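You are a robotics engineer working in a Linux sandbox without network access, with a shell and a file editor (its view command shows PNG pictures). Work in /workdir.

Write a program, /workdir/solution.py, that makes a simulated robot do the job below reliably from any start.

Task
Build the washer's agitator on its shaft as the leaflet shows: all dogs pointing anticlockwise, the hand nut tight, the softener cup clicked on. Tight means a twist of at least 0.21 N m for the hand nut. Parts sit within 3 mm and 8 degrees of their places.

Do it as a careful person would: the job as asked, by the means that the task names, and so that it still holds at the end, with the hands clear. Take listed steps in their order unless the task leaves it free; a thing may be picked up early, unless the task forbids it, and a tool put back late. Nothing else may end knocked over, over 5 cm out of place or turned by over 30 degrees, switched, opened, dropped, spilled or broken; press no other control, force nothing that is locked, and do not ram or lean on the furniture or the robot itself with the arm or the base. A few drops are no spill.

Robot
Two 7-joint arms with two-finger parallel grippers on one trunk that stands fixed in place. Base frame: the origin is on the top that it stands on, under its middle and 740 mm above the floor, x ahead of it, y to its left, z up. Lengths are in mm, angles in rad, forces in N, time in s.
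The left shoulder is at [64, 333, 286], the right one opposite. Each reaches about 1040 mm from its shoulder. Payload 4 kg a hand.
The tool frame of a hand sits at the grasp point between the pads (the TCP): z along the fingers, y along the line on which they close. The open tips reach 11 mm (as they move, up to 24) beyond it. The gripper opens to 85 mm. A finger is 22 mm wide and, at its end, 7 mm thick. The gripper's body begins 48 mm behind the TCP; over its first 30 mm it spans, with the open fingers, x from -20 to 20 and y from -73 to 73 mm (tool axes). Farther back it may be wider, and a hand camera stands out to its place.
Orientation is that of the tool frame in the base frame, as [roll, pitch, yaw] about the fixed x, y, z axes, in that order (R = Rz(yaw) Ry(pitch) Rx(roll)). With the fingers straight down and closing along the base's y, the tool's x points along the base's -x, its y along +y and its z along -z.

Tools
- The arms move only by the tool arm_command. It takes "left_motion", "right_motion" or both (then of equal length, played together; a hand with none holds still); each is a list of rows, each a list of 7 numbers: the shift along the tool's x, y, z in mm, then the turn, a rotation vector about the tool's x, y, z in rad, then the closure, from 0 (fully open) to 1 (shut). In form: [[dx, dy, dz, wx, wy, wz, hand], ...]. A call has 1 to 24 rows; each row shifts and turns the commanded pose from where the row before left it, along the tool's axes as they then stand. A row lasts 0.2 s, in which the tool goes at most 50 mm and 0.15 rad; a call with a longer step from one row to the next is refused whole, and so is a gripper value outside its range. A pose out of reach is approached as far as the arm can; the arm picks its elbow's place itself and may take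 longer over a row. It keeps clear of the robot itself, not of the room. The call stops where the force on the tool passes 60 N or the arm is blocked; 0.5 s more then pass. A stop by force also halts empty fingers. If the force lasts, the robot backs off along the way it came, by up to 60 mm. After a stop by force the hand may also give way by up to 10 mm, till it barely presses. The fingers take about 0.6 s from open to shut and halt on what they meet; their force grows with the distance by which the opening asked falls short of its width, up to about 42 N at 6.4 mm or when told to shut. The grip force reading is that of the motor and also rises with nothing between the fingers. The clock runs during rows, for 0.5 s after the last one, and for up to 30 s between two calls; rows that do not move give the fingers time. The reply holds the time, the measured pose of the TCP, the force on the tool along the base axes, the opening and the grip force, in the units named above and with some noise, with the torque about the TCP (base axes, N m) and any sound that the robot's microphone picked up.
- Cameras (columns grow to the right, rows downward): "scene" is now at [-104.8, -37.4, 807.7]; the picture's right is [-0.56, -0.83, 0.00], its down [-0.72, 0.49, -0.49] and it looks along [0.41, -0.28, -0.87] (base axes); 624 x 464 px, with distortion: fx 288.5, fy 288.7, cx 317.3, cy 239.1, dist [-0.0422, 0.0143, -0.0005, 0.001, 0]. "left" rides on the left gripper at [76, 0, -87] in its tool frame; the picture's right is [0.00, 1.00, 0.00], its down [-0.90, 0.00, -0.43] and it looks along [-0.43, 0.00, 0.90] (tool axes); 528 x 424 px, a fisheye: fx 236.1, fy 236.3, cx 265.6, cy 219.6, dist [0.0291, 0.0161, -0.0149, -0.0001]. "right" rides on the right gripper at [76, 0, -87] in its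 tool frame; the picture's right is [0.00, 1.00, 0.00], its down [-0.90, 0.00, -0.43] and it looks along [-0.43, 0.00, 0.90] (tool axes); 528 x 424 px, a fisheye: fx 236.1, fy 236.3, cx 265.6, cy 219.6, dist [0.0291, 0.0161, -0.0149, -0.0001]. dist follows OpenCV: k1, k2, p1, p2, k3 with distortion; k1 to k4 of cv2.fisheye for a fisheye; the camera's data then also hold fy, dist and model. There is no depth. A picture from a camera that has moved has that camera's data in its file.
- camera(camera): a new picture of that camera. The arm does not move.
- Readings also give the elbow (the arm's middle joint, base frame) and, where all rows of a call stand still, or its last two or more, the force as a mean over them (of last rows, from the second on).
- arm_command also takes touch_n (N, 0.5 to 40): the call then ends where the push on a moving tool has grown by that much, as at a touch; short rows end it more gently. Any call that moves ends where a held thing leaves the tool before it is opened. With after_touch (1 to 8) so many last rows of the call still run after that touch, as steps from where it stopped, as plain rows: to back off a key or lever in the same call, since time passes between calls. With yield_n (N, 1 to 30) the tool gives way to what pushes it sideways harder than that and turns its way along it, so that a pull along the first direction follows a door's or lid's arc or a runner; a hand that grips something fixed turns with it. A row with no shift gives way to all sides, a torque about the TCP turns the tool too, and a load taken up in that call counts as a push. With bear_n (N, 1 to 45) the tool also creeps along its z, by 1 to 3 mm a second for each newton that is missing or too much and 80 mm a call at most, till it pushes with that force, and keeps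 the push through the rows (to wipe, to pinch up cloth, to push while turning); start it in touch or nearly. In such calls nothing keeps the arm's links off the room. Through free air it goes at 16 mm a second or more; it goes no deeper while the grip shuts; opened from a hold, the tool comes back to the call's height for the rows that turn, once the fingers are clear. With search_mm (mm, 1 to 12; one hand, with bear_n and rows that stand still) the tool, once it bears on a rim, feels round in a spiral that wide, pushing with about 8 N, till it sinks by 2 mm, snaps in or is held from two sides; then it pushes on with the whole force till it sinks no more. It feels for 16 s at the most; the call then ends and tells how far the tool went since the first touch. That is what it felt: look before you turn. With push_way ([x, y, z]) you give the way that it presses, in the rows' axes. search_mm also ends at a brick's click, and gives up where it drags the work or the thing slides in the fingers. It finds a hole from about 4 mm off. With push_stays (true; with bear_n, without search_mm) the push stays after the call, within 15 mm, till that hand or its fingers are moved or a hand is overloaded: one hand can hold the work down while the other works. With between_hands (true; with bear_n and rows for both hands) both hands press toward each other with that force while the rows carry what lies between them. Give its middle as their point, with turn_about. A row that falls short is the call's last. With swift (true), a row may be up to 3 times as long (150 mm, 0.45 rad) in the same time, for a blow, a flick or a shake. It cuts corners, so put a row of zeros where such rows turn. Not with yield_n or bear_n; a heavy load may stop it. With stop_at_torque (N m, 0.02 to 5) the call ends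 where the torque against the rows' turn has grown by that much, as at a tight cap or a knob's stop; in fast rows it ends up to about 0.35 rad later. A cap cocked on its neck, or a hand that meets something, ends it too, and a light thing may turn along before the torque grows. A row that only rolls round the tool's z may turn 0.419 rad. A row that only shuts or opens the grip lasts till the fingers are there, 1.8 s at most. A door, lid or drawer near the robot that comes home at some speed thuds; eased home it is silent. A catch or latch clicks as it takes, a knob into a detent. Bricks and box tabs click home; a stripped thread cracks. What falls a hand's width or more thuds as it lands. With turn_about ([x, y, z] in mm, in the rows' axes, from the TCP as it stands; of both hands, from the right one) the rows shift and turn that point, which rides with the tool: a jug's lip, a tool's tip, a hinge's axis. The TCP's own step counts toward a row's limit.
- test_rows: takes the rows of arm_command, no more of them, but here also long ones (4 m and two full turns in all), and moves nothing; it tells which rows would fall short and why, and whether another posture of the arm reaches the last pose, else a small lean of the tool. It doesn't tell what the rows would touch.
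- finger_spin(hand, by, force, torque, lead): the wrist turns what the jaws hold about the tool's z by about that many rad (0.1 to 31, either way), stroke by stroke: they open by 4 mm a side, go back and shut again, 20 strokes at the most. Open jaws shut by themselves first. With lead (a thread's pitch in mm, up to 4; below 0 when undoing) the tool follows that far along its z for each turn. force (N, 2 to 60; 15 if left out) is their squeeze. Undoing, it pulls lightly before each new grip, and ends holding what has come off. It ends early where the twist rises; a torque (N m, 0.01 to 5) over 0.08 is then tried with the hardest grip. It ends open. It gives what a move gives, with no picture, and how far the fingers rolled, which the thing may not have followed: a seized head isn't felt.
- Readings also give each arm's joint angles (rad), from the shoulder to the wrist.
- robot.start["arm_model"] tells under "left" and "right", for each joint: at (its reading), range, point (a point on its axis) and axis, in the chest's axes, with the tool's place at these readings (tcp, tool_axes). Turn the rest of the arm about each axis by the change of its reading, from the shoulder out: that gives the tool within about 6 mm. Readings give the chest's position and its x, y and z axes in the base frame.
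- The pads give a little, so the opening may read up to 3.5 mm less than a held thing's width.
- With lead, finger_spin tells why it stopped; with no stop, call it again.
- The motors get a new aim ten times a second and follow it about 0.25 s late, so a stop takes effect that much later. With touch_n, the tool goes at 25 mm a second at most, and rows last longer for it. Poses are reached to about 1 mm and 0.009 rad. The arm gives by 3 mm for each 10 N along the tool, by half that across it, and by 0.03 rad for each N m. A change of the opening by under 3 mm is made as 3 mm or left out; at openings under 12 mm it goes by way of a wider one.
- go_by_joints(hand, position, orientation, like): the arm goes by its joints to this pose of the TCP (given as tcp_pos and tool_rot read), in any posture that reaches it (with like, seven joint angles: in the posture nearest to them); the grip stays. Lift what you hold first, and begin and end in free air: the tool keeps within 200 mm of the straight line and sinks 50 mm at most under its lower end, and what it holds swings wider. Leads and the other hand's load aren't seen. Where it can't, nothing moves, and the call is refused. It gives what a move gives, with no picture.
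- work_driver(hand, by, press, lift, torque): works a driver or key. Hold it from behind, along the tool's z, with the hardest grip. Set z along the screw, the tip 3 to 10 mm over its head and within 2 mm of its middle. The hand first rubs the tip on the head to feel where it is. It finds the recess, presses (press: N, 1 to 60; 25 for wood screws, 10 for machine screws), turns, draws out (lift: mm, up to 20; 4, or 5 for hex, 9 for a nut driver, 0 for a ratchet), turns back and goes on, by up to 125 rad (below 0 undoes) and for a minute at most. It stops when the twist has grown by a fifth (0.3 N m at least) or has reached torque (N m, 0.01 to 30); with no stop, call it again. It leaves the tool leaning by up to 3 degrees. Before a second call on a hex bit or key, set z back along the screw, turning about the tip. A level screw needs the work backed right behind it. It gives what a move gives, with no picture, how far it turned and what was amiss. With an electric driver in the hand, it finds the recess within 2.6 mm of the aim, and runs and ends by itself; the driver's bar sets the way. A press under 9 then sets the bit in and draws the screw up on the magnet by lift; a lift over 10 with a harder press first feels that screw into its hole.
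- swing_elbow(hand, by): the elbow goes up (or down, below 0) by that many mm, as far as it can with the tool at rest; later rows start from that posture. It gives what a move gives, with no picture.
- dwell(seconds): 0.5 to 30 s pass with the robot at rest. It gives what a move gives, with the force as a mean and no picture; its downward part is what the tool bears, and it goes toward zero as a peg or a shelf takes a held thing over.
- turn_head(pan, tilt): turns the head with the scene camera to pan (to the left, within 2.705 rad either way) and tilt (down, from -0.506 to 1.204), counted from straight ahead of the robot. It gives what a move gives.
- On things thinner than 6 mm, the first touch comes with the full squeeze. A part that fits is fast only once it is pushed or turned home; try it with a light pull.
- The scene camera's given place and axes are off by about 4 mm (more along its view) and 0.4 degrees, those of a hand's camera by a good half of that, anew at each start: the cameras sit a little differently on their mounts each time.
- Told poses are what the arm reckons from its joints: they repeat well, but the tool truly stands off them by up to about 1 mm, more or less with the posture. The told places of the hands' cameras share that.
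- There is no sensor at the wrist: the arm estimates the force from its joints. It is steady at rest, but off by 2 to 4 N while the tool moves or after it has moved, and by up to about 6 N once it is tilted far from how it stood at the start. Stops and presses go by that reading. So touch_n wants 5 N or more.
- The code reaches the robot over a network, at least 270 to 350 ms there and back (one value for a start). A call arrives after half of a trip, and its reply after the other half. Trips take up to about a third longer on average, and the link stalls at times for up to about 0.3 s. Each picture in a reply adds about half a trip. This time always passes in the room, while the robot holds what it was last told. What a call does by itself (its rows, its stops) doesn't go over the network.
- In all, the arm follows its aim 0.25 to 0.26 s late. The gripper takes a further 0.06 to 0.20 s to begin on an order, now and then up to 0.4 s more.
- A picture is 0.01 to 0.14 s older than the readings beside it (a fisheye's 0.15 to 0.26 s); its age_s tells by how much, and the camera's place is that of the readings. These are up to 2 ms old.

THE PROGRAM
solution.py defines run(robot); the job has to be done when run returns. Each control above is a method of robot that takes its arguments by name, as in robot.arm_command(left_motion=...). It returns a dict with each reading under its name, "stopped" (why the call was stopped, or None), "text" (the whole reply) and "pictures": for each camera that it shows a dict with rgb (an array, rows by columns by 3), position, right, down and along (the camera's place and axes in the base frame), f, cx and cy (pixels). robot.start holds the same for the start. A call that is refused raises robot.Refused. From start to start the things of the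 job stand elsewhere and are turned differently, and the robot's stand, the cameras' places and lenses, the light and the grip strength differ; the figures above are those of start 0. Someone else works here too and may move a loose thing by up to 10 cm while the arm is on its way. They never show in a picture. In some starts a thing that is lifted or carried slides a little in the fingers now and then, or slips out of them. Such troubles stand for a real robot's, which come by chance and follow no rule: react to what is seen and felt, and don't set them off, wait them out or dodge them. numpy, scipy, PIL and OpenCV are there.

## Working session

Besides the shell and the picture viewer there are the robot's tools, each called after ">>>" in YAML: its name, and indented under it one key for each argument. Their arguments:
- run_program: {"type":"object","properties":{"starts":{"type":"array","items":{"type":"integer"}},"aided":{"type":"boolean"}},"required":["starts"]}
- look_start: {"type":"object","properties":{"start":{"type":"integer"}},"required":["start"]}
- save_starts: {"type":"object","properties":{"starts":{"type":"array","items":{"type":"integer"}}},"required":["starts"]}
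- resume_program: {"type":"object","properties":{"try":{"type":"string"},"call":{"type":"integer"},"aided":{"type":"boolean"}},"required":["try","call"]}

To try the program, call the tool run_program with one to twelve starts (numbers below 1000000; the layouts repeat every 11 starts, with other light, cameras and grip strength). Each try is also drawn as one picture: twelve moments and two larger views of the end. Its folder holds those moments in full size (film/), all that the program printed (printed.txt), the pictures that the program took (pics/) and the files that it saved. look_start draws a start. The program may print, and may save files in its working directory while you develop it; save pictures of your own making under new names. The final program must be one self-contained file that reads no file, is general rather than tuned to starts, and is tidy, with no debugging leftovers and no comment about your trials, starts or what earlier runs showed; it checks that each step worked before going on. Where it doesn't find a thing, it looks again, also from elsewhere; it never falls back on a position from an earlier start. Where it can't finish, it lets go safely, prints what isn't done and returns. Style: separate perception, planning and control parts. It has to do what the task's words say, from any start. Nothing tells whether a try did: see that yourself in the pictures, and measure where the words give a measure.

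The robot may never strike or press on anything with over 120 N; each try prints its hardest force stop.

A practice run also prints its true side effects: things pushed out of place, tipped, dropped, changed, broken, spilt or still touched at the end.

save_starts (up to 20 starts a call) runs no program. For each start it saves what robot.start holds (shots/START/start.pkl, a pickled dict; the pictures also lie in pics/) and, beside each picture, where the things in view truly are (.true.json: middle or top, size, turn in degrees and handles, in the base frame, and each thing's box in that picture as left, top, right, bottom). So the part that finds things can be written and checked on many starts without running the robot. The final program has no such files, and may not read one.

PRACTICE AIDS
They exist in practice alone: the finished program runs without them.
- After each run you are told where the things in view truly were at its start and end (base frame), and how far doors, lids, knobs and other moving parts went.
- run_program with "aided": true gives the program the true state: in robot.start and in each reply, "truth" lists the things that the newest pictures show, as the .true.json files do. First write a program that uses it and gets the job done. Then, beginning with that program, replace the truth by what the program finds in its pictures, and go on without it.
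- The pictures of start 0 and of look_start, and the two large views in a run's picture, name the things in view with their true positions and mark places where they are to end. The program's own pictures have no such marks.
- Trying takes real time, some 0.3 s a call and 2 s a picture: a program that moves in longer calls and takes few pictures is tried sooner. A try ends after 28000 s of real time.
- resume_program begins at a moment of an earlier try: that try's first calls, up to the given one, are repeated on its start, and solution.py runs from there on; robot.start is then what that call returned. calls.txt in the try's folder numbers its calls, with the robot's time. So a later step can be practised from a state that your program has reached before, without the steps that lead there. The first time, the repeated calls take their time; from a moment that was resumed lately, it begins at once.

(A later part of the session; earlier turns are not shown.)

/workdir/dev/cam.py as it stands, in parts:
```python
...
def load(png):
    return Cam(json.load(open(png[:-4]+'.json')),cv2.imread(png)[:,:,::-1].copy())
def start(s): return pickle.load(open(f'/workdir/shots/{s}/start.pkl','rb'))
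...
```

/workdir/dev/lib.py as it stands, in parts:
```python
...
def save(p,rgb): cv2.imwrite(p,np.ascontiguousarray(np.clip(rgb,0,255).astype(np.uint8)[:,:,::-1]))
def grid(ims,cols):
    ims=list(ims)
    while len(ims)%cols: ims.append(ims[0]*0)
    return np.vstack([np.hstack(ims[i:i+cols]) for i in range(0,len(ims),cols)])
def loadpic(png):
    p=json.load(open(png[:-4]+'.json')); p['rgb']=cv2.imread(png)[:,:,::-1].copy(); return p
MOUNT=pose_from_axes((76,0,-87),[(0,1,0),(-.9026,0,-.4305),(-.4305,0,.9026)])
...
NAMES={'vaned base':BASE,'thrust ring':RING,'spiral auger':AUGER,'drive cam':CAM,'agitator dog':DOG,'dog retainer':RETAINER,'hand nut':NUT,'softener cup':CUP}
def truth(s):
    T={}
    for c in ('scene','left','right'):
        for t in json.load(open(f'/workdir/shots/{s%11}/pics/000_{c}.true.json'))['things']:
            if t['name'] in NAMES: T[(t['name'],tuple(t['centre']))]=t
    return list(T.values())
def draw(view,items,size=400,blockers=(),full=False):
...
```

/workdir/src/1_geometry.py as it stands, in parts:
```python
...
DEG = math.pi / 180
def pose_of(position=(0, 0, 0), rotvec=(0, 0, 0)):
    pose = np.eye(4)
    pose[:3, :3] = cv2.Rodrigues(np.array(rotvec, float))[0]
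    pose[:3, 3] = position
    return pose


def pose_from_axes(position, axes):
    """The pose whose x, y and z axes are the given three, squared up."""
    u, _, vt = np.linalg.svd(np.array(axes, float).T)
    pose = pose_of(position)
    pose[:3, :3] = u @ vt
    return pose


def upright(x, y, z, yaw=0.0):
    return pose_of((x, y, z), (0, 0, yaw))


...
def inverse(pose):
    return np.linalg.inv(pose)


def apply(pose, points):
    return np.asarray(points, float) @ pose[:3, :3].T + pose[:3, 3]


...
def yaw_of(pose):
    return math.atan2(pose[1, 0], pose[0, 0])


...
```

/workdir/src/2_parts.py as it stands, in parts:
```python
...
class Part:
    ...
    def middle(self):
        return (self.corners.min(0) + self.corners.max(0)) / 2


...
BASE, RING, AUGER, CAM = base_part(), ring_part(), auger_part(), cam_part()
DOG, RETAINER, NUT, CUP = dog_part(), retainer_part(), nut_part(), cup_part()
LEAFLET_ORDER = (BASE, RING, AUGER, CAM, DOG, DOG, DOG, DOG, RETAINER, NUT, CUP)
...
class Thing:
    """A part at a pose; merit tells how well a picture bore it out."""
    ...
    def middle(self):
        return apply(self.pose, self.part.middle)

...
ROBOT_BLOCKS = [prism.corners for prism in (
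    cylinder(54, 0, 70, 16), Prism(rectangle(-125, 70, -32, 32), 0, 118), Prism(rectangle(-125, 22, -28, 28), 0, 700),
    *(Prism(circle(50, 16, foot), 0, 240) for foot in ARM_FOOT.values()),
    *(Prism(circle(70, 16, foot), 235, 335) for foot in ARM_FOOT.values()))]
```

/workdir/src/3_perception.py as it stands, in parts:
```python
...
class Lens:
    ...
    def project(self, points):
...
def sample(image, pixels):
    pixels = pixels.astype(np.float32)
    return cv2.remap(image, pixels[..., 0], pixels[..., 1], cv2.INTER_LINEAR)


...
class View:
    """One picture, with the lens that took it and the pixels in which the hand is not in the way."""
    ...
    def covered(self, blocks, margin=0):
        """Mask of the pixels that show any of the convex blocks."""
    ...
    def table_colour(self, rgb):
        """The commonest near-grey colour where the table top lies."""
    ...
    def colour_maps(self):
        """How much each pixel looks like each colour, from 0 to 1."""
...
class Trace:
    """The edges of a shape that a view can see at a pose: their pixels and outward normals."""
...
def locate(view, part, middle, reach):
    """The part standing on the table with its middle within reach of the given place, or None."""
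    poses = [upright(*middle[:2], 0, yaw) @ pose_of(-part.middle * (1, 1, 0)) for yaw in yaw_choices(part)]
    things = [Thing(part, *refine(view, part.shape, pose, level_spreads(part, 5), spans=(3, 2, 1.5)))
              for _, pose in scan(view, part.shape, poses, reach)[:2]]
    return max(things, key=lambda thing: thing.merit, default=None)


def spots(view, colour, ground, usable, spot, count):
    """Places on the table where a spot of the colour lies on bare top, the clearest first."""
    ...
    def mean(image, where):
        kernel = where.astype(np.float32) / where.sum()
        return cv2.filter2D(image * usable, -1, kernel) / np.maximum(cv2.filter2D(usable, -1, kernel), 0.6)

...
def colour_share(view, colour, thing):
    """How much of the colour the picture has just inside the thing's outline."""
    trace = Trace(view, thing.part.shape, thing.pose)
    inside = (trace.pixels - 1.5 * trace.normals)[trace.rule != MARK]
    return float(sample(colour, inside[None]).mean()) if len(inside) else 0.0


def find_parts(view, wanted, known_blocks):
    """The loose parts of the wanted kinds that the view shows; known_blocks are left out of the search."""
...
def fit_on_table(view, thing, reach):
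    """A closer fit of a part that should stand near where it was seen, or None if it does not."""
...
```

View /workdir/runs/023_start11/film.png

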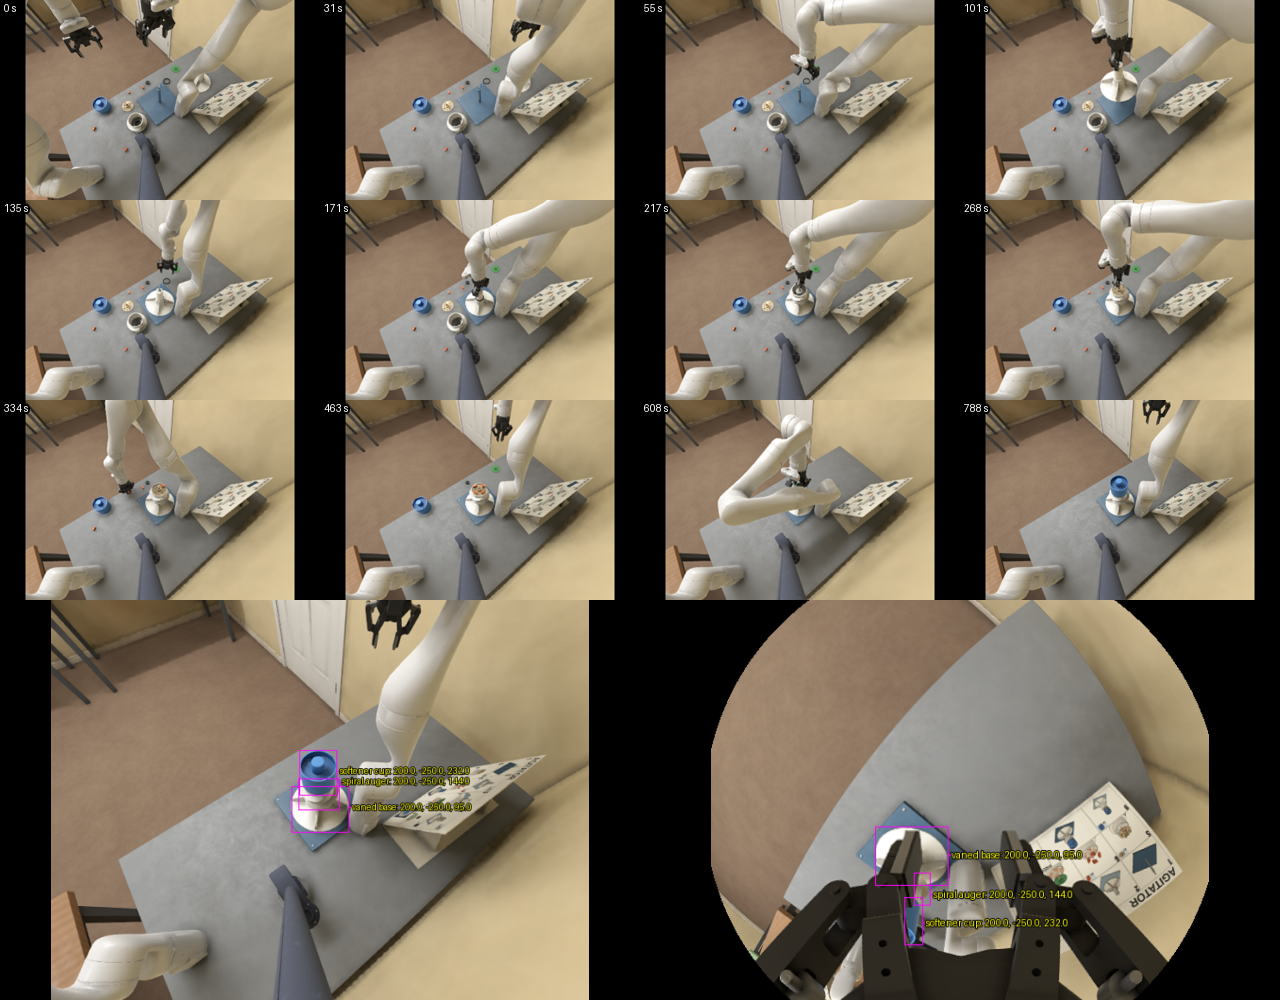

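```bash
cd /workdir; for s in 11 12; do grep -A22 'lowered hand nut' runs/023_start$s/trace.txt | cut -c1-220; done; grep -A14 'lowered softener' runs/023_start11/trace.txt | cut -c1-260; grep -A9 -m1 'approach dog left' runs/023_start13/trace.txt | cut -c1-200; grep -B14 -A6 -m1 SETBACK runs/023_start12/trace.txt | cut -c1-200
```

```text
lowered hand nut [-0.2 -0.4  7.2] 224.7
    317 r 543.0 [199.7, -249.9, 252.2] [3.141, 0.002, 0.529] F [-2.0, -3.7, 4.2] w 29.6 37.0 q [0.5, -0.3, -0.0, 2.3, -0.0, 1.2, 0.0] {'bear_n': 5}
    318 r 608.1 [199.9, -250.0, 249.7] [3.14, 0.005, 1.924] F [-2.8, 2.0, -0.8] w 44.9 0.1 q [-1.8, -1.1, -0.5, 2.3, -0.5, 1.9, -3.0] spin fingers rolled: 17.453 strokes: 6
spin 17.453 False
    319 r 609.1 [199.1, -249.5, 249.5] [3.14, 0.005, 1.924] F [-2.3, 1.5, -0.5] w 44.9 0.0 q [-1.8, -1.1, -0.5, 2.3, -0.5, 1.9, -3.0] 
    320 r 681.0 [199.7, -249.7, 247.5] [3.138, 0.0, 1.92] F [-0.4, 1.8, -0.5] w 44.9 0.1 q [-1.8, -1.1, -0.5, 2.3, -0.5, 1.9, -3.0] spin fingers rolled: 15.708 strokes: 6
spin 15.708 False
    321 r 682.0 [198.8, -249.0, 246.4] [3.138, 0.0, 1.92] F [-0.9, 2.5, -0.2] w 44.9 0.0 q [-1.8, -1.1, -0.5, 2.3, -0.5, 1.9, -3.0] 
    322 r 729.0 [200.1, -249.8, 244.8] [3.14, 0.007, -2.349] F [-0.5, 0.7, -0.2] w 44.9 0.1 q [-1.1, -0.7, -0.8, 2.3, -0.5, 1.4, -1.8] spin fingers rolled: 4.939 strokes: 5 stopped: the twist at the wrist rose to the tor
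spin 4.939 True
    323 r 730.0 [199.4, -250.3, 245.5] [-3.142, -0.002, -2.349] F [-0.5, -0.3, -2.1] w 44.9 0.0 q [-1.1, -0.7, -0.8, 2.3, -0.4, 1.4, -1.8] 
    324 r 731.5 [199.4, -250.0, 290.4] [-3.14, -0.002, -2.349] F [-0.7, 0.8, -1.9] w 44.9 0.0 q [-1.1, -0.7, -0.7, 2.2, -0.4, 1.5, -1.8] 
    look 326
confirm hand nut [ 0.5  0.6 -0.7] 0.0 0.88
    327 r 734.3 [199.5, -249.9, 295.0] [-3.142, -0.002, -2.349] F [-1.8, 0.4, -1.0] w 44.9 0.1 q [-1.0, -0.7, -0.7, 2.1, -0.4, 1.6, -1.8] 
    328 r 735.6 [272.8, -208.2, 295.4] [-3.142, -0.007, -2.349] F [-1.4, 0.5, -1.1] w 44.9 0.1 q [-1.3, -0.6, -1.0, 2.0, -0.5, 1.5, -2.0] 
map [('softener cup', [416.0, 99.0], 0.91)]
approach softener cup right [416.4  98.9  99.2] 45 0.1 True
    329 r 742.1 [416.5, 99.4, 364.0] [-3.136, 0.0, 0.784] F [-0.3, 1.6, -0.1] w 44.9 0.1 q [0.9, 0.6, -0.0, 0.8, 0.0, 1.7, -0.1] joints
    330 r 743.5 [416.3, 99.5, 364.0] [3.138, -0.002, 0.784] F [0.5, 0.2, -1.2] w 51.5 0.1 q [0.9, 0.6, -0.0, 0.8, 0.0, 1.7, -0.1] 
    331 r 745.1 [416.7, 99.0, 200.3] [3.138, -0.002, 0.784] F [-0.8, 1.6, 0.1] w 51.5 0.1 q [0.9, 0.7, -0.0, 1.2, 0.0, 1.2, -0.1] 
    look 333
    334 r 748.4 [416.6, 98.7, 199.8] [3.138, -0.002, 0.784] F [-0.4, 2.2, -0.1] w 51.5 0.0 q [0.9, 0.7, -0.0, 1.2, 0.0, 1.2, -0.1] 
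lowered hand nut [0.  0.3 7.9] 225.4
    346 r 614.6 [199.0, -251.0, 253.4] [-3.138, 0.004, 0.515] F [-1.6, 1.0, 6.7] w 31.7 38.8 q [0.5, -0.3, -0.0, 2.3, -0.0, 1.2, 0.0] {'bear_n': 5}
    347 r 681.3 [199.0, -249.7, 252.1] [3.133, -0.001, 1.911] F [-1.7, 2.2, -0.3] w 47.2 0.1 q [-1.8, -1.1, -0.5, 2.3, -0.5, 1.9, -3.0] spin fingers rolled: 17.453 strokes: 6
spin 17.453 False
    348 r 682.4 [199.7, -251.3, 249.9] [-3.136, -0.002, 1.911] F [-1.3, 1.5, 0.4] w 47.2 0.0 q [-1.8, -1.1, -0.5, 2.3, -0.5, 1.9, -3.0] 
    349 r 742.8 [199.3, -249.5, 249.2] [3.14, -0.012, 1.91] F [-0.8, 2.0, 0.0] w 46.9 0.0 q [-1.8, -1.1, -0.5, 2.3, -0.5, 1.9, -3.0] spin fingers rolled: 12.566 strokes: 5
spin 12.566 False
    350 r 744.0 [199.4, -251.7, 247.1] [-3.138, 0.007, 1.909] F [-0.3, 2.3, -0.3] w 46.9 0.1 q [-1.8, -1.1, -0.5, 2.3, -0.5, 1.9, -3.0] 
    351 r 804.3 [199.2, -249.5, 245.7] [3.141, -0.003, -2.629] F [-0.6, 2.1, 0.4] w 44.9 0.1 q [-1.2, -0.7, -0.8, 2.3, -0.5, 1.5, -2.0] spin fingers rolled: 8.517 strokes: 6 stopped: the twist at the wrist rose to the to
spin 8.517 True
    352 r 805.5 [198.5, -250.3, 245.7] [-3.135, 0.002, -2.629] F [-0.6, 2.1, -0.3] w 44.9 0.1 q [-1.2, -0.8, -0.7, 2.3, -0.5, 1.5, -2.0] 
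    353 r 807.0 [199.0, -250.6, 291.2] [-3.133, 0.002, -2.629] F [0.1, 1.0, -0.7] w 44.9 0.0 q [-1.2, -0.7, -0.7, 2.2, -0.4, 1.6, -2.0] 
    look 355
confirm hand nut [-0.3  1.2  0.6] 0.0 0.89
    356 r 810.3 [198.8, -250.5, 294.8] [-3.133, 0.002, -2.629] F [-1.0, 0.9, -0.1] w 44.9 0.0 q [-1.2, -0.7, -0.7, 2.2, -0.4, 1.6, -2.0] 
    357 r 811.6 [272.1, -208.7, 295.0] [-3.136, -0.003, -2.63] F [-1.1, 1.4, -0.5] w 44.9 0.1 q [-1.4, -0.7, -1.0, 2.0, -0.6, 1.6, -2.1] 
map [('softener cup', [200.0, 236.0], 0.91)]
approach softener cup right [200.2 235.9  99.2] 75 0.0 True
    358 r 819.6 [200.3, 236.0, 363.9] [3.142, 0.002, 1.305] F [0.3, 1.1, 0.5] w 44.9 0.1 q [1.3, 0.7, -0.0, 0.6, 0.0, 1.8, -0.0] joints
    359 r 821.1 [200.5, 235.8, 364.2] [3.142, 0.002, 1.305] F [0.3, 1.2, 0.5] w 51.5 0.0 q [1.3, 0.7, -0.0, 0.6, 0.0, 1.8, -0.0] 
    360 r 822.8 [200.7, 236.0, 199.8] [-3.14, 0.002, 1.305] F [-0.4, 1.4, 0.2] w 51.5 0.0 q [1.3, 0.7, -0.0, 1.1, 0.0, 1.3, -0.0] 
    look 362
    363 r 826.6 [200.7, 235.7, 199.5] [-3.14, 0.002, 1.305] F [-0.1, 1.5, -0.2] w 51.5 0.1 q [1.3, 0.7, -0.0, 1.1, 0.0, 1.3, -0.0] 
lowered softener cup [ 0.3 -0.   1.1] 185.1
    349 r 775.5 [200.3, -249.4, 282.7] [3.136, 0.0, 0.527] F [-2.8, -2.0, 20.7] w 36.7 37.1 q [0.5, -0.3, -0.0, 2.2, -0.0, 1.3, 0.0] {'bear_n': 22} heard: snap
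    350 r 776.8 [200.0, -249.8, 282.8] [3.138, -0.003, 0.529] F [-2.4, 0.8, 1.8] w 36.7 36.7 q [0.5, -0.3, -0.0, 2.2, -0.0, 1.3, 0.0] {'touch_n': 8.0} stopped in row 2 (right hand): the force on the tool changed by as much as was asked; the commanded pose now 
    351 r 778.2 [199.4, -249.1, 282.6] [3.138, -0.004, 0.527] F [-1.6, 1.6, 0.8] w 45.6 0.1 q [0.5, -0.3, -0.0, 2.2, -0.0, 1.3, 0.0] 
    352 r 779.6 [199.5, -250.0, 327.7] [3.138, -0.005, 0.529] F [-1.7, 0.9, -1.2] w 45.6 0.2 q [0.5, -0.4, -0.0, 2.1, -0.0, 1.4, 0.0] 
    look 354
confirm softener cup [ 0.3 -0.1  1. ] 0.0 0.77
    355 r 782.5 [199.3, -249.9, 327.8] [3.138, -0.004, 0.529] F [-2.0, 0.7, -1.1] w 45.6 0.1 q [0.5, -0.4, -0.0, 2.1, -0.0, 1.4, 0.0] 
    356 r 783.8 [272.0, -208.2, 327.1] [3.138, 0.002, 0.527] F [-1.7, -0.9, 0.6] w 45.6 0.0 q [0.5, -0.1, -0.0, 1.9, -0.0, 1.4, 0.0] 
    357 r 787.9 [330.2, -580.8, 420.0] [-3.138, 0.004, -0.785] F [-1.4, 0.6, -1.0] w 45.6 0.1 q [-0.7, 0.1, 0.1, 1.4, -0.0, 1.7, -0.0] joints
approach dog left [  30.3 -203.5   34.5] -151 31.3 False
    250 r 420.9 [256.8, -184.8, 294.8] [3.141, 0.002, 1.581] F [-0.9, -1.7, 0.1] w 18.1 0.0 q [0.6, -0.1, -0.0, 2.0, -0.0, 1.3, 1.0] 
    251 r 426.0 [330.1, -579.8, 420.2] [3.141, 0.002, -0.782] F [-0.4, -0.4, -0.1] w 18.1 0.1 q [-0.7, 0.1, 0.1, 1.4, -0.0, 1.7, -0.0] joints
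    252 l 433.1 [29.7, -203.8, 299.3] [3.142, 0.0, -2.628] F [2.3, -1.4, 1.8] w 85.1 0.1 q [1.6, 0.6, -0.0, 1.1, 0.0, 1.5, 1.0] joints
    253 l 434.8 [29.9, -203.6, 299.3] [3.14, 0.0, -2.628] F [2.4, -1.3, 1.8] w 24.4 0.0 q [1.6, 0.6, -0.0, 1.1, 0.0, 1.5, 1.0] 
    254 l 436.5 [30.6, -203.5, 135.6] [3.14, 0.0, -2.628] F [1.7, -1.5, 1.9] w 24.4 0.0 q [1.6, 0.7, -0.0, 1.4, 0.0, 1.0, 1.0] 
    look 256
not there [('dog', [24.0, -207.0], 0.88), ('retainer', [367.0, -480.0], 1.0), ('hand nut', [411.0, -347.0], 1.0), ('softener cup', [140.0, 195.0], 0.85)]
    257 l 440.3 [29.8, -203.0, 299.9] [-3.14, -0.002, -2.628] F [2.1, -1.2, -0.7] w 24.4 0.1 q [1.6, 0.6, -0.0, 1.1, 0.0, 1.5, 1.0] 
map [('dog', [24.0, -207.0], 0.88), ('retainer', [367.0, -480.0], 1.0), ('hand nut', [411.0, -347.0], 1.0), ('softener cup', [140.0, 195.0], 0.85)]
    145 r 277.3 [198.8, -251.5, 295.3] [-3.141, 0.002, 0.053] F [0.1, 0.5, -0.4] w 33.7 0.1 q [0.4, -0.4, -0.0, 2.2, -0.0, 1.3, -0.4] 
    146 r 279.4 [273.0, -210.3, 295.1] [-3.141, 0.004, 0.053] F [0.4, 0.8, 0.0] w 33.7 0.0 q [0.4, -0.1, -0.1, 2.0, -0.0, 1.3, -0.4] 
map [('softener cup', [201.0, 234.0], 0.88), ('retainer', [378.0, -555.0], 1.0), ('dog', [429.0, -154.0], 0.94), ('dog', [232.0, -30.0], 1.0), ('dog', [387.0, 172.0], 1.0), ('dog', [317.0, 113.0], 0.9
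approach dog right [314.8 106.3  34.5] 71 0.2 True
    147 r 282.9 [313.7, 106.0, 299.8] [3.141, -0.003, 1.243] F [0.2, 1.6, 0.6] w 33.7 0.0 q [1.0, 0.5, -0.0, 1.3, 0.0, 1.4, 0.2] joints
    148 r 285.2 [315.3, 106.1, 299.9] [-3.142, -0.003, 1.241] F [-0.2, 1.7, 0.1] w 24.4 0.1 q [1.0, 0.5, -0.0, 1.2, 0.0, 1.4, 0.2] 
    149 r 286.9 [314.8, 106.0, 135.0] [-3.14, -0.002, 1.243] F [0.2, 1.3, 0.4] w 24.4 0.0 q [1.0, 0.6, -0.0, 1.6, 0.0, 1.0, 0.2] 
    look 151
    152 r 290.8 [314.8, 106.1, 134.8] [-3.141, -0.004, 1.243] F [0.4, 1.1, -0.1] w 24.4 0.0 q [1.0, 0.6, -0.0, 1.6, 0.0, 1.0, 0.2] 
    153 r 291.9 [314.8, 106.1, 134.8] [-3.141, -0.004, 1.243] F [0.3, 1.1, -0.2] w 24.4 0.1 q [1.0, 0.6, -0.0, 1.6, 0.0, 1.0, 0.2] 
    154 r 296.0 [314.7, 105.7, 54.7] [-3.14, -0.004, 1.243] F [0.9, 0.7, 1.1] w 24.4 0.0 q [1.0, 0.8, -0.0, 1.6, 0.0, 0.8, 0.2] {'touch_n': 8.0}
    155 r 297.2 [315.1, 106.7, 55.0] [-3.14, -0.004, 1.243] F [0.6, 0.2, 0.0] w 24.4 0.0 q [1.0, 0.8, -0.0, 1.6, 0.0, 0.8, 0.2] 
    156 r 299.2 [315.2, 106.5, 34.4] [-3.14, -0.002, 1.243] F [0.5, 1.0, -0.2] w 24.4 0.1 q [1.0, 0.8, -0.0, 1.6, 0.0, 0.7, 0.2] {'touch_n': 8.0}
    157 r 300.9 [315.3, 106.5, 34.7] [-3.14, -0.004, 1.243] F [0.4, 1.1, -0.2] w 0.0 30.7 q [1.0, 0.8, -0.0, 1.6, 0.0, 0.7, 0.2] 
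SETBACK the fingers did not close on the dog
    158 r 302.4 [315.2, 106.6, 34.7] [-3.14, -0.004, 1.243] F [0.4, 1.0, -0.2] w 11.9 0.0 q [1.0, 0.8, -0.0, 1.6, 0.0, 0.7, 0.2] 
    159 r 306.1 [314.6, 106.6, 295.5] [-3.142, -0.005, 1.241] F [-0.1, 1.1, -0.8] w 11.9 0.1 q [1.0, 0.5, -0.1, 1.3, 0.0, 1.4, 0.2] 
    160 l 307.2 [299.9, 600.2, 399.9] [3.14, 0.0, 0.783] F [0.9, 0.5, -0.4] w 85.1 0.0 q [-0.8, 0.1, 0.1, 1.4, -0.0, 1.6, 0.1] 
map [('retainer', [378.0, -555.0], 1.0), ('dog', [429.0, -154.0], 0.94), ('dog', [232.0, -30.0], 1.0), ('dog', [387.0, 172.0], 1.0), ('dog', [317.0, 113.0], 0.93), ('softener cup', [200.0, 235.0], 0.8
approach dog right [384.4 165.   34.5] 70 0.2 True
    161 r 309.5 [384.7, 164.8, 298.9] [-3.14, 0.0, 1.223] F [-0.3, 0.7, -0.5] w 11.9 0.0 q [1.0, 0.7, -0.0, 0.8, 0.0, 1.6, 0.2] joints
```

```bash
cd /workdir/dev; cat >> lib.py <<'E'
def looks(run):
    out=[]
    with open(f'/workdir/runs/{run}/looks.pkl','rb') as f:
        while True:
            try: out.append(pickle.load(f))
            except EOFError: break
    return out
def lookview(run,L,mount=None):
    p=loadpic(f'/workdir/runs/{run}/pics/{L["call"]:03d}_{L["side"]}.png')
    return View(p,L['tool'],L['mount'] if mount is None else mount,L['width'],L['gains'])
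def at(run,call): return lookview(run,[L for L in looks(run) if L['call']==call][0])
E
cat > t15.py <<'E'
from lib import *
run='023_start13'; LL=looks(run); L=[l for l in LL if l['side']=='left'][0]; print(L['call'],L['truth'])
v=lookview(run,L); t=locate(v,DOG,np.array([25,-208,9.]),10); print(t.middle,t.merit,yaw_of(t.pose)/DEG)
m=v.colour_maps(); print(v.gains)
save('../tmp/a.png',grid([draw(v,[(DOG.shape,t.pose)],500,full=True),draw(v,[(DOG.shape,t.pose)],500),cv2.resize(np.dstack([m['orange'],m['top'],m['top']*0])*255,(500,500))],3))
print(find_parts(v,[DOG],ROBOT_BLOCKS))
E
python3 t15.py
```

```text
256 [{'name': 'vaned base', 'centre': [200.0, -250.0, 95.0], 'size': [207.0, 207.0, 165.0], 'yaw': -89.0, 'tilt': 0, 'foot_top_z': [12.0, 177.0]}, {'name': 'thrust ring', 'centre': [201.0, -250.0, 93.0], 'size': [58.0, 58.0, 8.0], 'yaw': 85.0, 'tilt': 0, 'foot_top_z': [89.0, 97.0]}, {'name': 'spiral auger', 'centre': [200.0, -251.0, 144.0], 'size': [128.0, 128.0, 94.0], 'yaw': 62.0, 'tilt': 0, 'foot_top_z': [97.0, 191.0]}, {'name': 'drive cam', 'centre': [201.0, -250.0, 189.0], 'size': [82.0, 82.0, 24.0], 'yaw': 90.0, 'tilt': 0, 'foot_top_z': [177.0, 202.0]}, {'name': 'agitator dog', 'centre': [208.0, -281.0, 192.0], 'size': [13.0, 28.0, 18.0], 'yaw': -91.0, 'tilt': 0, 'foot_top_z': [183.0, 201.0]}, {'name': 'agitator dog', 'centre': [169.0, -257.0, 192.0], 'size': [13.0, 28.0, 18.0], 'yaw': -179.0, 'tilt': 0, 'foot_top_z': [183.0, 201.0]}, {'name': 'agitator dog', 'centre': [25.0, -208.0, 9.0], 'size': [13.0, 28.0, 18.0], 'yaw': 118.0, 'tilt': 0, 'foot_top_z': [0.0, 18.0]}, {'name': 'agitator dog', 'centre': [193.0, -219.0, 192.0], 'size': [13.0, 28.0, 18.0], 'yaw': 92.0, 'tilt': 0, 'foot_top_z': [183.0, 201.0]}, {'name': 'dog retainer', 'centre': [367.0, -478.0, 8.0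], 'size': [76.0, 76.0, 16.0], 'yaw': -154.0, 'tilt': 0, 'foot_top_z': [0.0, 16.0]}, {'name': 'hand nut', 'centre': [411.0, -346.0, 9.0], 'size': [32.0, 32.0, 17.0], 'yaw': -134.0, 'tilt': 0, 'foot_top_z': [0.0, 17.0]}, {'name': 'softener cup', 'centre': [140.0, 195.0, 48.0], 'size': [102.0, 102.0, 97.0], 'yaw': 142.0, 'tilt': 0, 'foot_top_z': [0.0, 97.0]}, {'name': 'leaflet', 'centre': [-119.0, -517.0, 133.0], 'size': [420.0, 193.0, 265.0], 'yaw': 86.0, 'tilt': 0, 'foot_top_z': [0.0, 265.0]}]Traceback (most recent call last):
  File "/workdir/dev/t15.py", line 3, in <module>
    v=lookview(run,L); t=locate(v,DOG,np.array([25,-208,9.]),10); print(t.middle,t.merit,yaw_of(t.pose)/DEG)
  File "/workdir/dev/lib.py", line 46, in lookview
    p=loadpic(f'/workdir/runs/{run}/pics/{L["call"]:03d}_{L["side"]}.png')
  File "/workdir/dev/lib.py", line 9, in loadpic
    p=json.load(open(png[:-4]+'.json')); p['rgb']=cv2.imread(png)[:,:,::-1].copy(); return p
                ~~~~^^^^^^^^^^^^^^^^^^
FileNotFoundError: [Errno 2] No such file or directory: '/workdir/runs/023_start13/pics/256_left.json'
```

View /workdir/tmp/a.png

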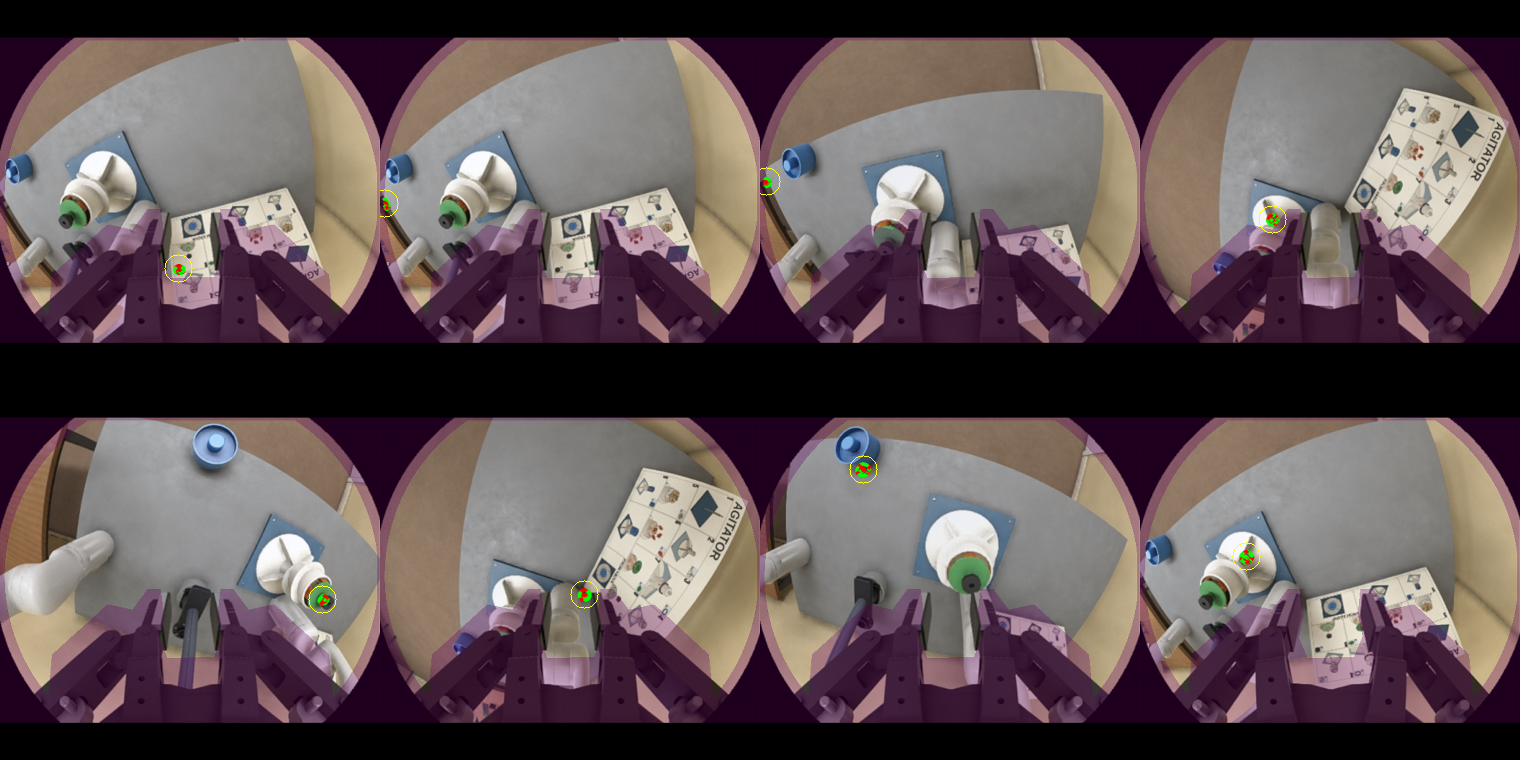

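```bash
cd /workdir; ls runs/023_start13/pics | tr '\n' ' '; echo; grep -c camera runs/023_start13/calls.txt;  grep camera runs/023_start13/calls.txt | tr '\n' ' ' | cut -c1-1500; df -h /workdir | tail -1
```

```text
000_left.json 000_left.png 000_right.json 000_right.png 000_scene.json 000_scene.png 007_right.json 007_right.png 011_right.json 011_right.png 015_right.json 015_right.png 020_right.json 020_right.png 024_right.json 024_right.png 028_right.json 028_right.png 031_right.json 031_right.png 035_right.json 035_right.png 041_right.json 041_right.png 047_right.json 047_right.png 064_right.json 064_right.png 072_right.json 072_right.png 089_right.json 089_right.png 097_right.json 097_right.png 106_right.json 106_right.png 113_right.json 113_right.png 120_right.json 120_right.png 128_right.json 128_right.png 136_right.json 136_right.png 143_right.json 143_right.png 155_right.json 155_right.png 163_right.json 163_right.png 171_right.json 171_right.png 177_right.json 177_right.png 184_right.json 184_right.png 192_right.json 192_right.png 206_right.json 206_right.png 213_right.json 213_right.png 222_right.json 222_right.png 230_right.json 230_right.png 238_right.json 238_right.png 244_right.json 244_right.png 254_right.json 254_right.png 261_right.json 261_right.png 269_right.json 269_right.png 276_right.json 276_right.png 287_right.json 287_right.png 297_left.json 297_left.png 304_left.json 304_left.png 310_left.json 310_left.png 318_left.json 318_left.png 325_left.json 325_left.png 331_left.json 331_left.png 340_left.json 340_left.png 346_left.json 346_left.png 352_left.json 352_left.png 
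46
5 18.1 s camera 8 22.9 s camera 11 31.3 s camera 15 40.5 s camera 18 43.8 s camera 21 48.5 s camera 24 53.2 s camera 27 56.3 s camera 31 67.4 s camera 36 76.7 s camera 49 96.1 s camera 55 108.2 s camera 69 134.8 s camera 76 144.4 s camera 83 157.2 s camera 89 166.3 s camera 95 175.4 s camera 102 186.0 s camera 109 198.8 s camera 115 208.8 s camera 126 226.9 s camera 133 237.3 s camera 140 249.8 s camera 146 259.6 s camera 152 270.0 s camera 159 281.2 s camera 172 299.8 s camera 178 310.1 s camera 187 322.1 s camera 194 331.8 s camera 201 344.1 s camera 207 353.5 s camera 216 365.9 s camera 223 375.9 s camera 230 388.0 s camera 236 401.6 s camera 247 416.4 s camera 256 438.1 s camera 262 446.0 s camera 268 453.9 s camera 276 463.7 s camera 282 473.0 s camera 288 480.8 s camera 296 492.1 s camera 302 499.8 s camera 308 509.1 s camera 
/dev/vda        252G  1.9G   80G   3% /
```

```bash
cd /workdir/dev; python3 - <<'E'
s=open('lib.py').read()
s=s.replace('''            except EOFError: break
    return out''','''            except EOFError: break
    fs=[f for f in sorted(glob.glob(f'/workdir/runs/{run}/pics/*.png'),key=lambda f:int(f.split('/')[-1].split('_')[0])) if '/000_' not in f]
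    for L,f in zip(out,fs[len(fs)-len(out):]): L['file']=f
    return out''').replace('''loadpic(f'/workdir/runs/{run}/pics/{L["call"]:03d}_{L["side"]}.png')''',"loadpic(L['file'])")
open('lib.py','w').write(s)
E
sed -i "s/; print(L\['call'\],L\['truth'\])//" t15.py; python3 t15.py
```

```text
[  22.29253206 -205.87716952    9.        ] 0.875 117.33280026191191
[0.9526911  0.99058396 1.0628843 ]
[]
```

View /workdir/tmp/a.png

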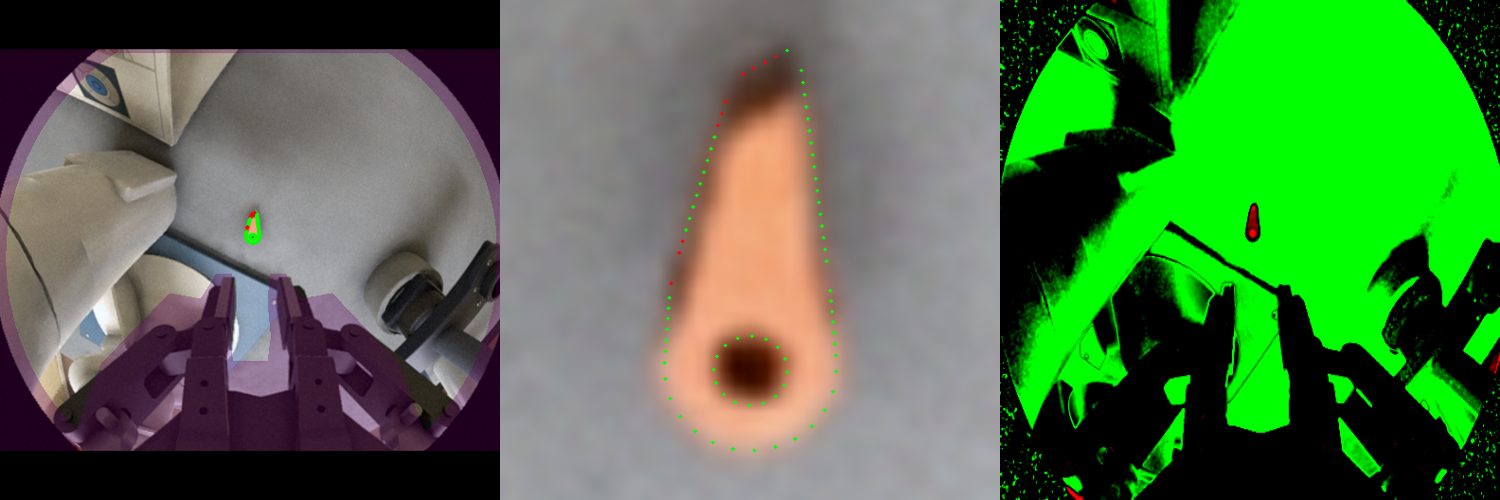

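>>> save_starts:
  starts: [22,23,24,25,27,28,29,30,31,32,33,34,35,36,38,39,40,41,42,43]

```text
shots/22: start.pkl, pics/000_scene.true.json, pics/000_right.true.json, pics/000_left.true.json
shots/23: start.pkl, pics/000_scene.true.json, pics/000_right.true.json, pics/000_left.true.json
shots/24: start.pkl, pics/000_scene.true.json, pics/000_right.true.json, pics/000_left.true.json
shots/25: start.pkl, pics/000_scene.true.json, pics/000_right.true.json, pics/000_left.true.json
shots/27: start.pkl, pics/000_scene.true.json, pics/000_right.true.json, pics/000_left.true.json
shots/28: start.pkl, pics/000_scene.true.json, pics/000_right.true.json, pics/000_left.true.json
shots/29: start.pkl, pics/000_scene.true.json, pics/000_right.true.json, pics/000_left.true.json
shots/30: start.pkl, pics/000_scene.true.json, pics/000_right.true.json, pics/000_left.true.json
shots/31: start.pkl, pics/000_scene.true.json, pics/000_right.true.json, pics/000_left.true.json
shots/32: start.pkl, pics/000_scene.true.json, pics/000_right.true.json, pics/000_left.true.json
shots/33: start.pkl, pics/000_scene.true.json, pics/000_right.true.json, pics/000_left.true.json
shots/34: start.pkl, pics/000_scene.true.json, pics/000_right.true.json, pics/000_left.true.json
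shots/35: start.pkl, pics/000_scene.true.json, pics/000_right.true.json, pics/000_left.true.json
shots/36: start.pkl, pics/000_scene.true.json, pics/000_right.true.json, pics/000_left.true.json
shots/38: start.pkl, pics/000_scene.true.json, pics/000_right.true.json, pics/000_left.true.json
shots/39: start.pkl, pics/000_scene.true.json, pics/000_right.true.json, pics/000_left.true.json
shots/40: start.pkl, pics/000_scene.true.json, pics/000_right.true.json, pics/000_left.true.json
shots/41: start.pkl, pics/000_scene.true.json, pics/000_right.true.json, pics/000_left.true.json
shots/42: start.pkl, pics/000_scene.true.json, pics/000_right.true.json, pics/000_left.true.json
shots/43: start.pkl, pics/000_scene.true.json, pics/000_right.true.json, pics/000_left.true.json
```

```bash
cd /workdir/dev; cat t6.py | head -40; ls ../shots | tr '\n' ' '
```

```text
from lib import *
import collections
st=collections.defaultdict(list); t0=time.time(); n=0
for d in sorted(glob.glob('../runs/020_*')):
    s=int(d.split('start')[1]); fs=[f for f in sorted(glob.glob(d+'/pics/*_right.png')) if '000_' not in f]
    v0=loadview(fs[0]); pl=find_plate(v0); vs=[loadview(f,gains=v0.gains) for f in fs[:8]]
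    m,sh,su=calibrate(vs,pl[0]); print(s,round(pl[1],2),m[:3].round(2),(m[3:]*1000).round(1),sh[:2,3].round(2),round(yaw_of(sh)/DEG,2),round(su,2))
    T=truth(s); seen=set()
    for i,f in enumerate(fs[:3]+fs[8:]):
        v=loadview(f,85 if i<3 else 45,m,v0.gains); n+=1
        F=find_parts(v,list(LEAFLET_ORDER),ROBOT_BLOCKS+[apply(sh,cylinder(9,0,231,8).corners)])
        for t in F:
            c=[q for q in T if NAMES[q['name']] is t.part]; dd=[np.hypot(*(t.middle[:2]-q['centre'][:2])) for q in c]
            if min(dd)>15: print('   FALSE',f[-13:],t.part.name,t.middle.round(),round(t.merit,2))
            else:
                q=c[int(np.argmin(dd))]; dy=wrap(yaw_of(t.pose)-q['yaw']*DEG,TURN/t.part.symmetry)/DEG if t.part.symmetry else 0
                st[t.part.name,i<3].append((min(dd),t.merit,abs(dy)))
                if i<3: seen.add(tuple(q['centre']))
    print('   missed in survey:',[(q['name'],q['centre'][:2]) for q in T if tuple(q['centre']) not in seen])
for k,v in sorted(st.items()): print(k,len(v),np.percentile(v,[10,50,90],axis=0).T.round(2).tolist())
print((time.time()-t0)/n)
0 1 10 11 12 13 14 15 16 17 18 19 2 20 21 22 23 24 25 26 27 28 29 3 30 31 32 33 34 35 36 38 39 4 40 41 42 43 5 6 7 8 9 
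```

```bash
cd /workdir/dev; cat >> lib.py <<'E'
def startview(s,side):
    st=pickle.load(open(f'/workdir/shots/{s}/start.pkl','rb')); p=st['pictures'][side]
    told=pose_from_axes(p['position'],[p[a] for a in ('right','down','along')])
    return View(p,told@inverse(MOUNT),MOUNT,85)
def truepose(q):
    part=NAMES[q['name']]; return upright(*q['centre'][:2],q['foot_top_z'][0],q['yaw']*DEG)@pose_of(-part.middle*(1,1,0))
E
cat > t16.py <<'E'
from lib import *
import os,collections
S=collections.defaultdict(list); H=collections.defaultdict(list)
TOP={BASE:[(r*math.cos(a),r*math.sin(a),6) for r in (92,) for a in np.arange(12)*.52],RING:[(26*math.cos(a),26*math.sin(a),8) for a in np.arange(12)*.52],AUGER:[(45*math.cos(a),45*math.sin(a),94) for a in np.arange(12)*.52],CAM:[(37*math.cos(a),37*math.sin(a),6) for a in np.arange(12)*.52],DOG:[(0,y,18) for y in (6,8,10)],RETAINER:[(27*math.cos(a),27*math.sin(a),3) for a in np.arange(12)*.52],NUT:[(10*math.cos(a),10*math.sin(a),17) for a in np.arange(12)*.52],CUP:[(9*math.cos(a),9*math.sin(a),97) for a in np.arange(12)*.52]}
for s in sorted(map(int,os.listdir('../shots'))):
    for side in ('left','right'):
        v=startview(s,side); tc=v.table_colour(v.rgb)
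        T=[q for q in json.load(open(f'../shots/{s}/pics/000_{side}.true.json'))['things'] if q['name'] in NAMES]
        F=find_parts(v,list(LEAFLET_ORDER),ROBOT_BLOCKS)
        for q in T:
            part=NAMES[q['name']]; P=truepose(q); tr=Trace(v,part.shape,P); sight=v.lens.eye-P[:3,3]
            if len(tr)<.9*tr.possible or sight[2]<.6*np.linalg.norm(sight): continue
            t=fit_on_table(v,Thing(part,P),5)
            if not t or t.merit<.75: continue
            c=np.log((sample(v.rgb,v.lens.project(apply(t.pose,TOP[part]))[None])[0]+4)/tc); c=np.median(c,0)
            S[part.name].append((c[1],c[0]-c[1],c[2]-c[1],c[0]-c[2]))
            hit=any(f.part is part and np.linalg.norm(f.middle-t.middle)<8 for f in F); H[part.name].append(hit)
            if not hit: print('miss',s,side,part.name,np.round(S[part.name][-1],2),round(np.linalg.norm(sight)))
        for f in F:
            if not any(NAMES[q['name']] is f.part and np.hypot(*(f.middle[:2]-q['centre'][:2]))<20 for q in truth(s)): print('FALSE',s,side,f.part.name,f.middle.round(),round(f.merit,2))
for k,v in S.items(): print(k,len(v),'hit',round(np.mean(H[k]),2),dict(zip(('light','red','blue','warm'),np.percentile(v,[0,5,50,95,100],axis=0).T.round(2).tolist())))
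E
time python3 t16.py
```

```text
miss 0 left auger [ 0.54  0.02 -0.04  0.06] 555
miss 1 right auger [ 0.5   0.02 -0.02  0.04] 606
miss 2 left auger [ 0.59  0.03 -0.05  0.08] 512
miss 2 right auger [ 0.56  0.01 -0.01  0.02] 701
miss 3 right auger [ 0.53  0.03 -0.05  0.08] 698
miss 4 left dog [ 0.13  0.35 -0.33  0.68] 554
miss 6 right dog [ 0.27  0.39 -0.19  0.57] 708
miss 7 right auger [ 0.49  0.04 -0.05  0.1 ] 690
miss 8 right dog [ 0.3   0.33 -0.19  0.52] 623
miss 9 right dog [ 0.23  0.38 -0.17  0.55] 756
miss 10 right auger [ 0.53  0.02 -0.03  0.05] 687
miss 11 left dog [ 0.17  0.32 -0.29  0.61] 502
miss 11 right auger [ 0.47  0.01 -0.01  0.02] 620
miss 11 right dog [ 0.27  0.28 -0.19  0.46] 608
miss 11 right dog [ 0.29  0.25 -0.18  0.43] 638
miss 12 right auger [ 0.6   0.03 -0.02  0.05] 707
miss 13 left auger [ 0.46 -0.02 -0.01 -0.01] 489
miss 13 right auger [ 0.51  0.   -0.01  0.01] 714
miss 15 right auger [ 0.65  0.01 -0.    0.01] 701
miss 18 left drive cam [ 0.41 -0.01 -0.13  0.12] 488
miss 18 left dog [ 0.14  0.27 -0.27  0.54] 468
miss 18 right auger [ 0.51 -0.03  0.01 -0.04] 687
miss 19 right auger [ 0.57  0.03 -0.04  0.07] 670
miss 20 right auger [ 0.55 -0.   -0.01  0.01] 688
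miss 21 right auger [ 0.55  0.01 -0.03  0.05] 713
miss 22 right auger [ 0.54  0.02 -0.03  0.05] 678
miss 23 right auger [ 0.62  0.03 -0.02  0.05] 639
miss 24 right auger [ 0.57  0.01 -0.03  0.04] 676
miss 25 right dog [ 0.24  0.37 -0.2   0.57] 832
miss 26 right auger [ 0.52  0.04 -0.02  0.06] 642
miss 26 right dog [ 0.16  0.41 -0.27  0.68] 581
miss 28 left dog [ 0.14  0.4  -0.32  0.72] 464
miss 29 left drive cam [ 0.45  0.05 -0.16  0.2 ] 469
miss 29 right auger [ 0.61 -0.    0.01 -0.01] 634
miss 30 right auger [ 0.56  0.02 -0.04  0.06] 645
miss 31 right auger [ 0.59  0.01 -0.02  0.03] 683
miss 32 right auger [ 0.6   0.   -0.02  0.02] 624
miss 34 right auger [ 0.65  0.02 -0.03  0.05] 691
miss 35 left auger [ 0.55 -0.   -0.03  0.03] 475
miss 35 right dog [ 0.32  0.31 -0.17  0.48] 653
miss 35 right dog [ 0.22  0.39 -0.26  0.64] 735
miss 36 right auger [ 0.49  0.02 -0.04  0.06] 612
miss 39 left dog [ 0.27  0.22 -0.21  0.43] 554
miss 40 left auger [ 0.56  0.04 -0.06  0.09] 525
miss 40 right auger [ 0.59  0.04 -0.04  0.07] 698
miss 41 left auger [ 0.57  0.02 -0.05  0.06] 542
miss 42 right auger [ 0.53  0.03 -0.04  0.07] 676
miss 43 right auger [ 0.58  0.02 -0.04  0.07] 612
thrust ring 82 hit 1.0 {'light': [-0.87, -0.77, -0.58, -0.19, -0.16], 'red': [-0.02, -0.02, 0.0, 0.03, 0.04], 'blue': [-0.04, -0.02, 0.0, 0.03, 0.03], 'warm': [-0.04, -0.04, 0.0, 0.04, 0.07]}
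auger 32 hit 0.0 {'light': [0.46, 0.48, 0.55, 0.63, 0.65], 'red': [-0.03, -0.01, 0.02, 0.04, 0.04], 'blue': [-0.06, -0.05, -0.03, 0.0, 0.01], 'warm': [-0.04, -0.01, 0.05, 0.09, 0.1]}
drive cam 68 hit 0.97 {'light': [0.24, 0.28, 0.4, 0.51, 0.57], 'red': [-0.01, 0.06, 0.1, 0.12, 0.13], 'blue': [-0.24, -0.23, -0.17, -0.14, -0.13], 'warm': [0.12, 0.21, 0.28, 0.35, 0.37]}
dog 228 hit 0.94 {'light': [-0.26, -0.14, 0.08, 0.3, 0.41], 'red': [0.2, 0.32, 0.54, 0.68, 0.71], 'blue': [-0.93, -0.77, -0.47, -0.2, -0.09], 'warm': [0.29, 0.54, 1.01, 1.45, 1.63]}
retainer 85 hit 1.0 {'light': [0.06, 0.08, 0.13, 0.31, 0.34], 'red': [-0.51, -0.5, -0.48, -0.35, -0.3], 'blue': [-0.49, -0.49, -0.45, -0.3, -0.28], 'warm': [-0.07, -0.06, -0.03, -0.01, 0.0]}
hand nut 78 hit 1.0 {'light': [-1.05, -0.76, -0.42, -0.2, -0.14], 'red': [-0.02, -0.02, -0.0, 0.02, 0.04], 'blue': [-0.06, -0.03, 0.0, 0.02, 0.03], 'warm': [-0.04, -0.03, -0.01, 0.04, 0.09]}
softener cup 29 hit 1.0 {'light': [0.1, 0.11, 0.22, 0.48, 0.57], 'red': [-0.49, -0.49, -0.44, -0.25, -0.21], 'blue': [0.19, 0.23, 0.34, 0.37, 0.37], 'warm': [-0.86, -0.85, -0.77, -0.49, -0.43]}
vaned base 38 hit 1.0 {'light': [0.37, 0.44, 0.51, 0.59, 0.62], 'red': [0.0, 0.01, 0.03, 0.04, 0.04], 'blue': [-0.07, -0.07, -0.05, -0.03, -0.01], 'warm': [0.02, 0.04, 0.08, 0.1, 0.1]}
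real	1m9.247s
user	1m9.191s
sys	0m1.928s
```

```bash
cd /workdir/dev; cat > t17.py <<'E'
from lib import *
ims=[]
for s,side in ((0,'left'),(2,'left'),(13,'left'),(35,'left'),(1,'right'),(40,'right')):
    v=startview(s,side); q=[q for q in truth(s) if q['name']=='spiral auger'][0]; t=fit_on_table(v,Thing(AUGER,truepose(q)),5)
    m=v.colour_maps(); usable=v.free&(1-v.covered(ROBOT_BLOCKS,1))
    sp=spots(v,m['white'],m['top'],usable,AUGER.spot,5)
    print(s,t.middle.round(),round(t.merit,2),round(colour_share(v,m['white'],t),2),[p[:2].tolist() for p in sp])
    ims.append(draw(v,[(AUGER.shape,t.pose)],380))
    v.rgb=np.dstack([m['white'],m['top'],m['top']*0])*255; ims.append(draw(v,[(AUGER.shape,t.pose)],380))
save('../tmp/a.png',grid(ims,4))
E
python3 t17.py
```

```text
0 [158. -37.  47.] 0.83 0.0 [[155.0, -30.0], [165.0, -530.0], [210.0, -590.0], [170.0, -640.0], [220.0, -535.0]]
2 [244.  14.  47.] 0.77 0.0 [[235.0, -445.0], [240.0, 20.0], [250.0, -500.0], [180.0, -440.0], [395.0, 310.0]]
13 [239.  20.  47.] 0.8 0.0 [[235.0, -450.0], [245.0, -505.0], [240.0, 30.0], [185.0, -425.0], [405.0, 10.0]]
35 [241.  15.  47.] 0.79 0.0 [[230.0, -535.0], [185.0, -455.0], [385.0, 315.0], [240.0, -470.0], [390.0, 5.0]]
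1 [134.  12.  47.] 0.99 0.99 [[230.0, -560.0], [215.0, -505.0], [195.0, -610.0], [385.0, -20.0], [390.0, -315.0]]
40 [189.  18.  47.] 0.95 0.98 [[385.0, -235.0], [200.0, -580.0], [385.0, -175.0], [165.0, -505.0], [380.0, 55.0]]
```

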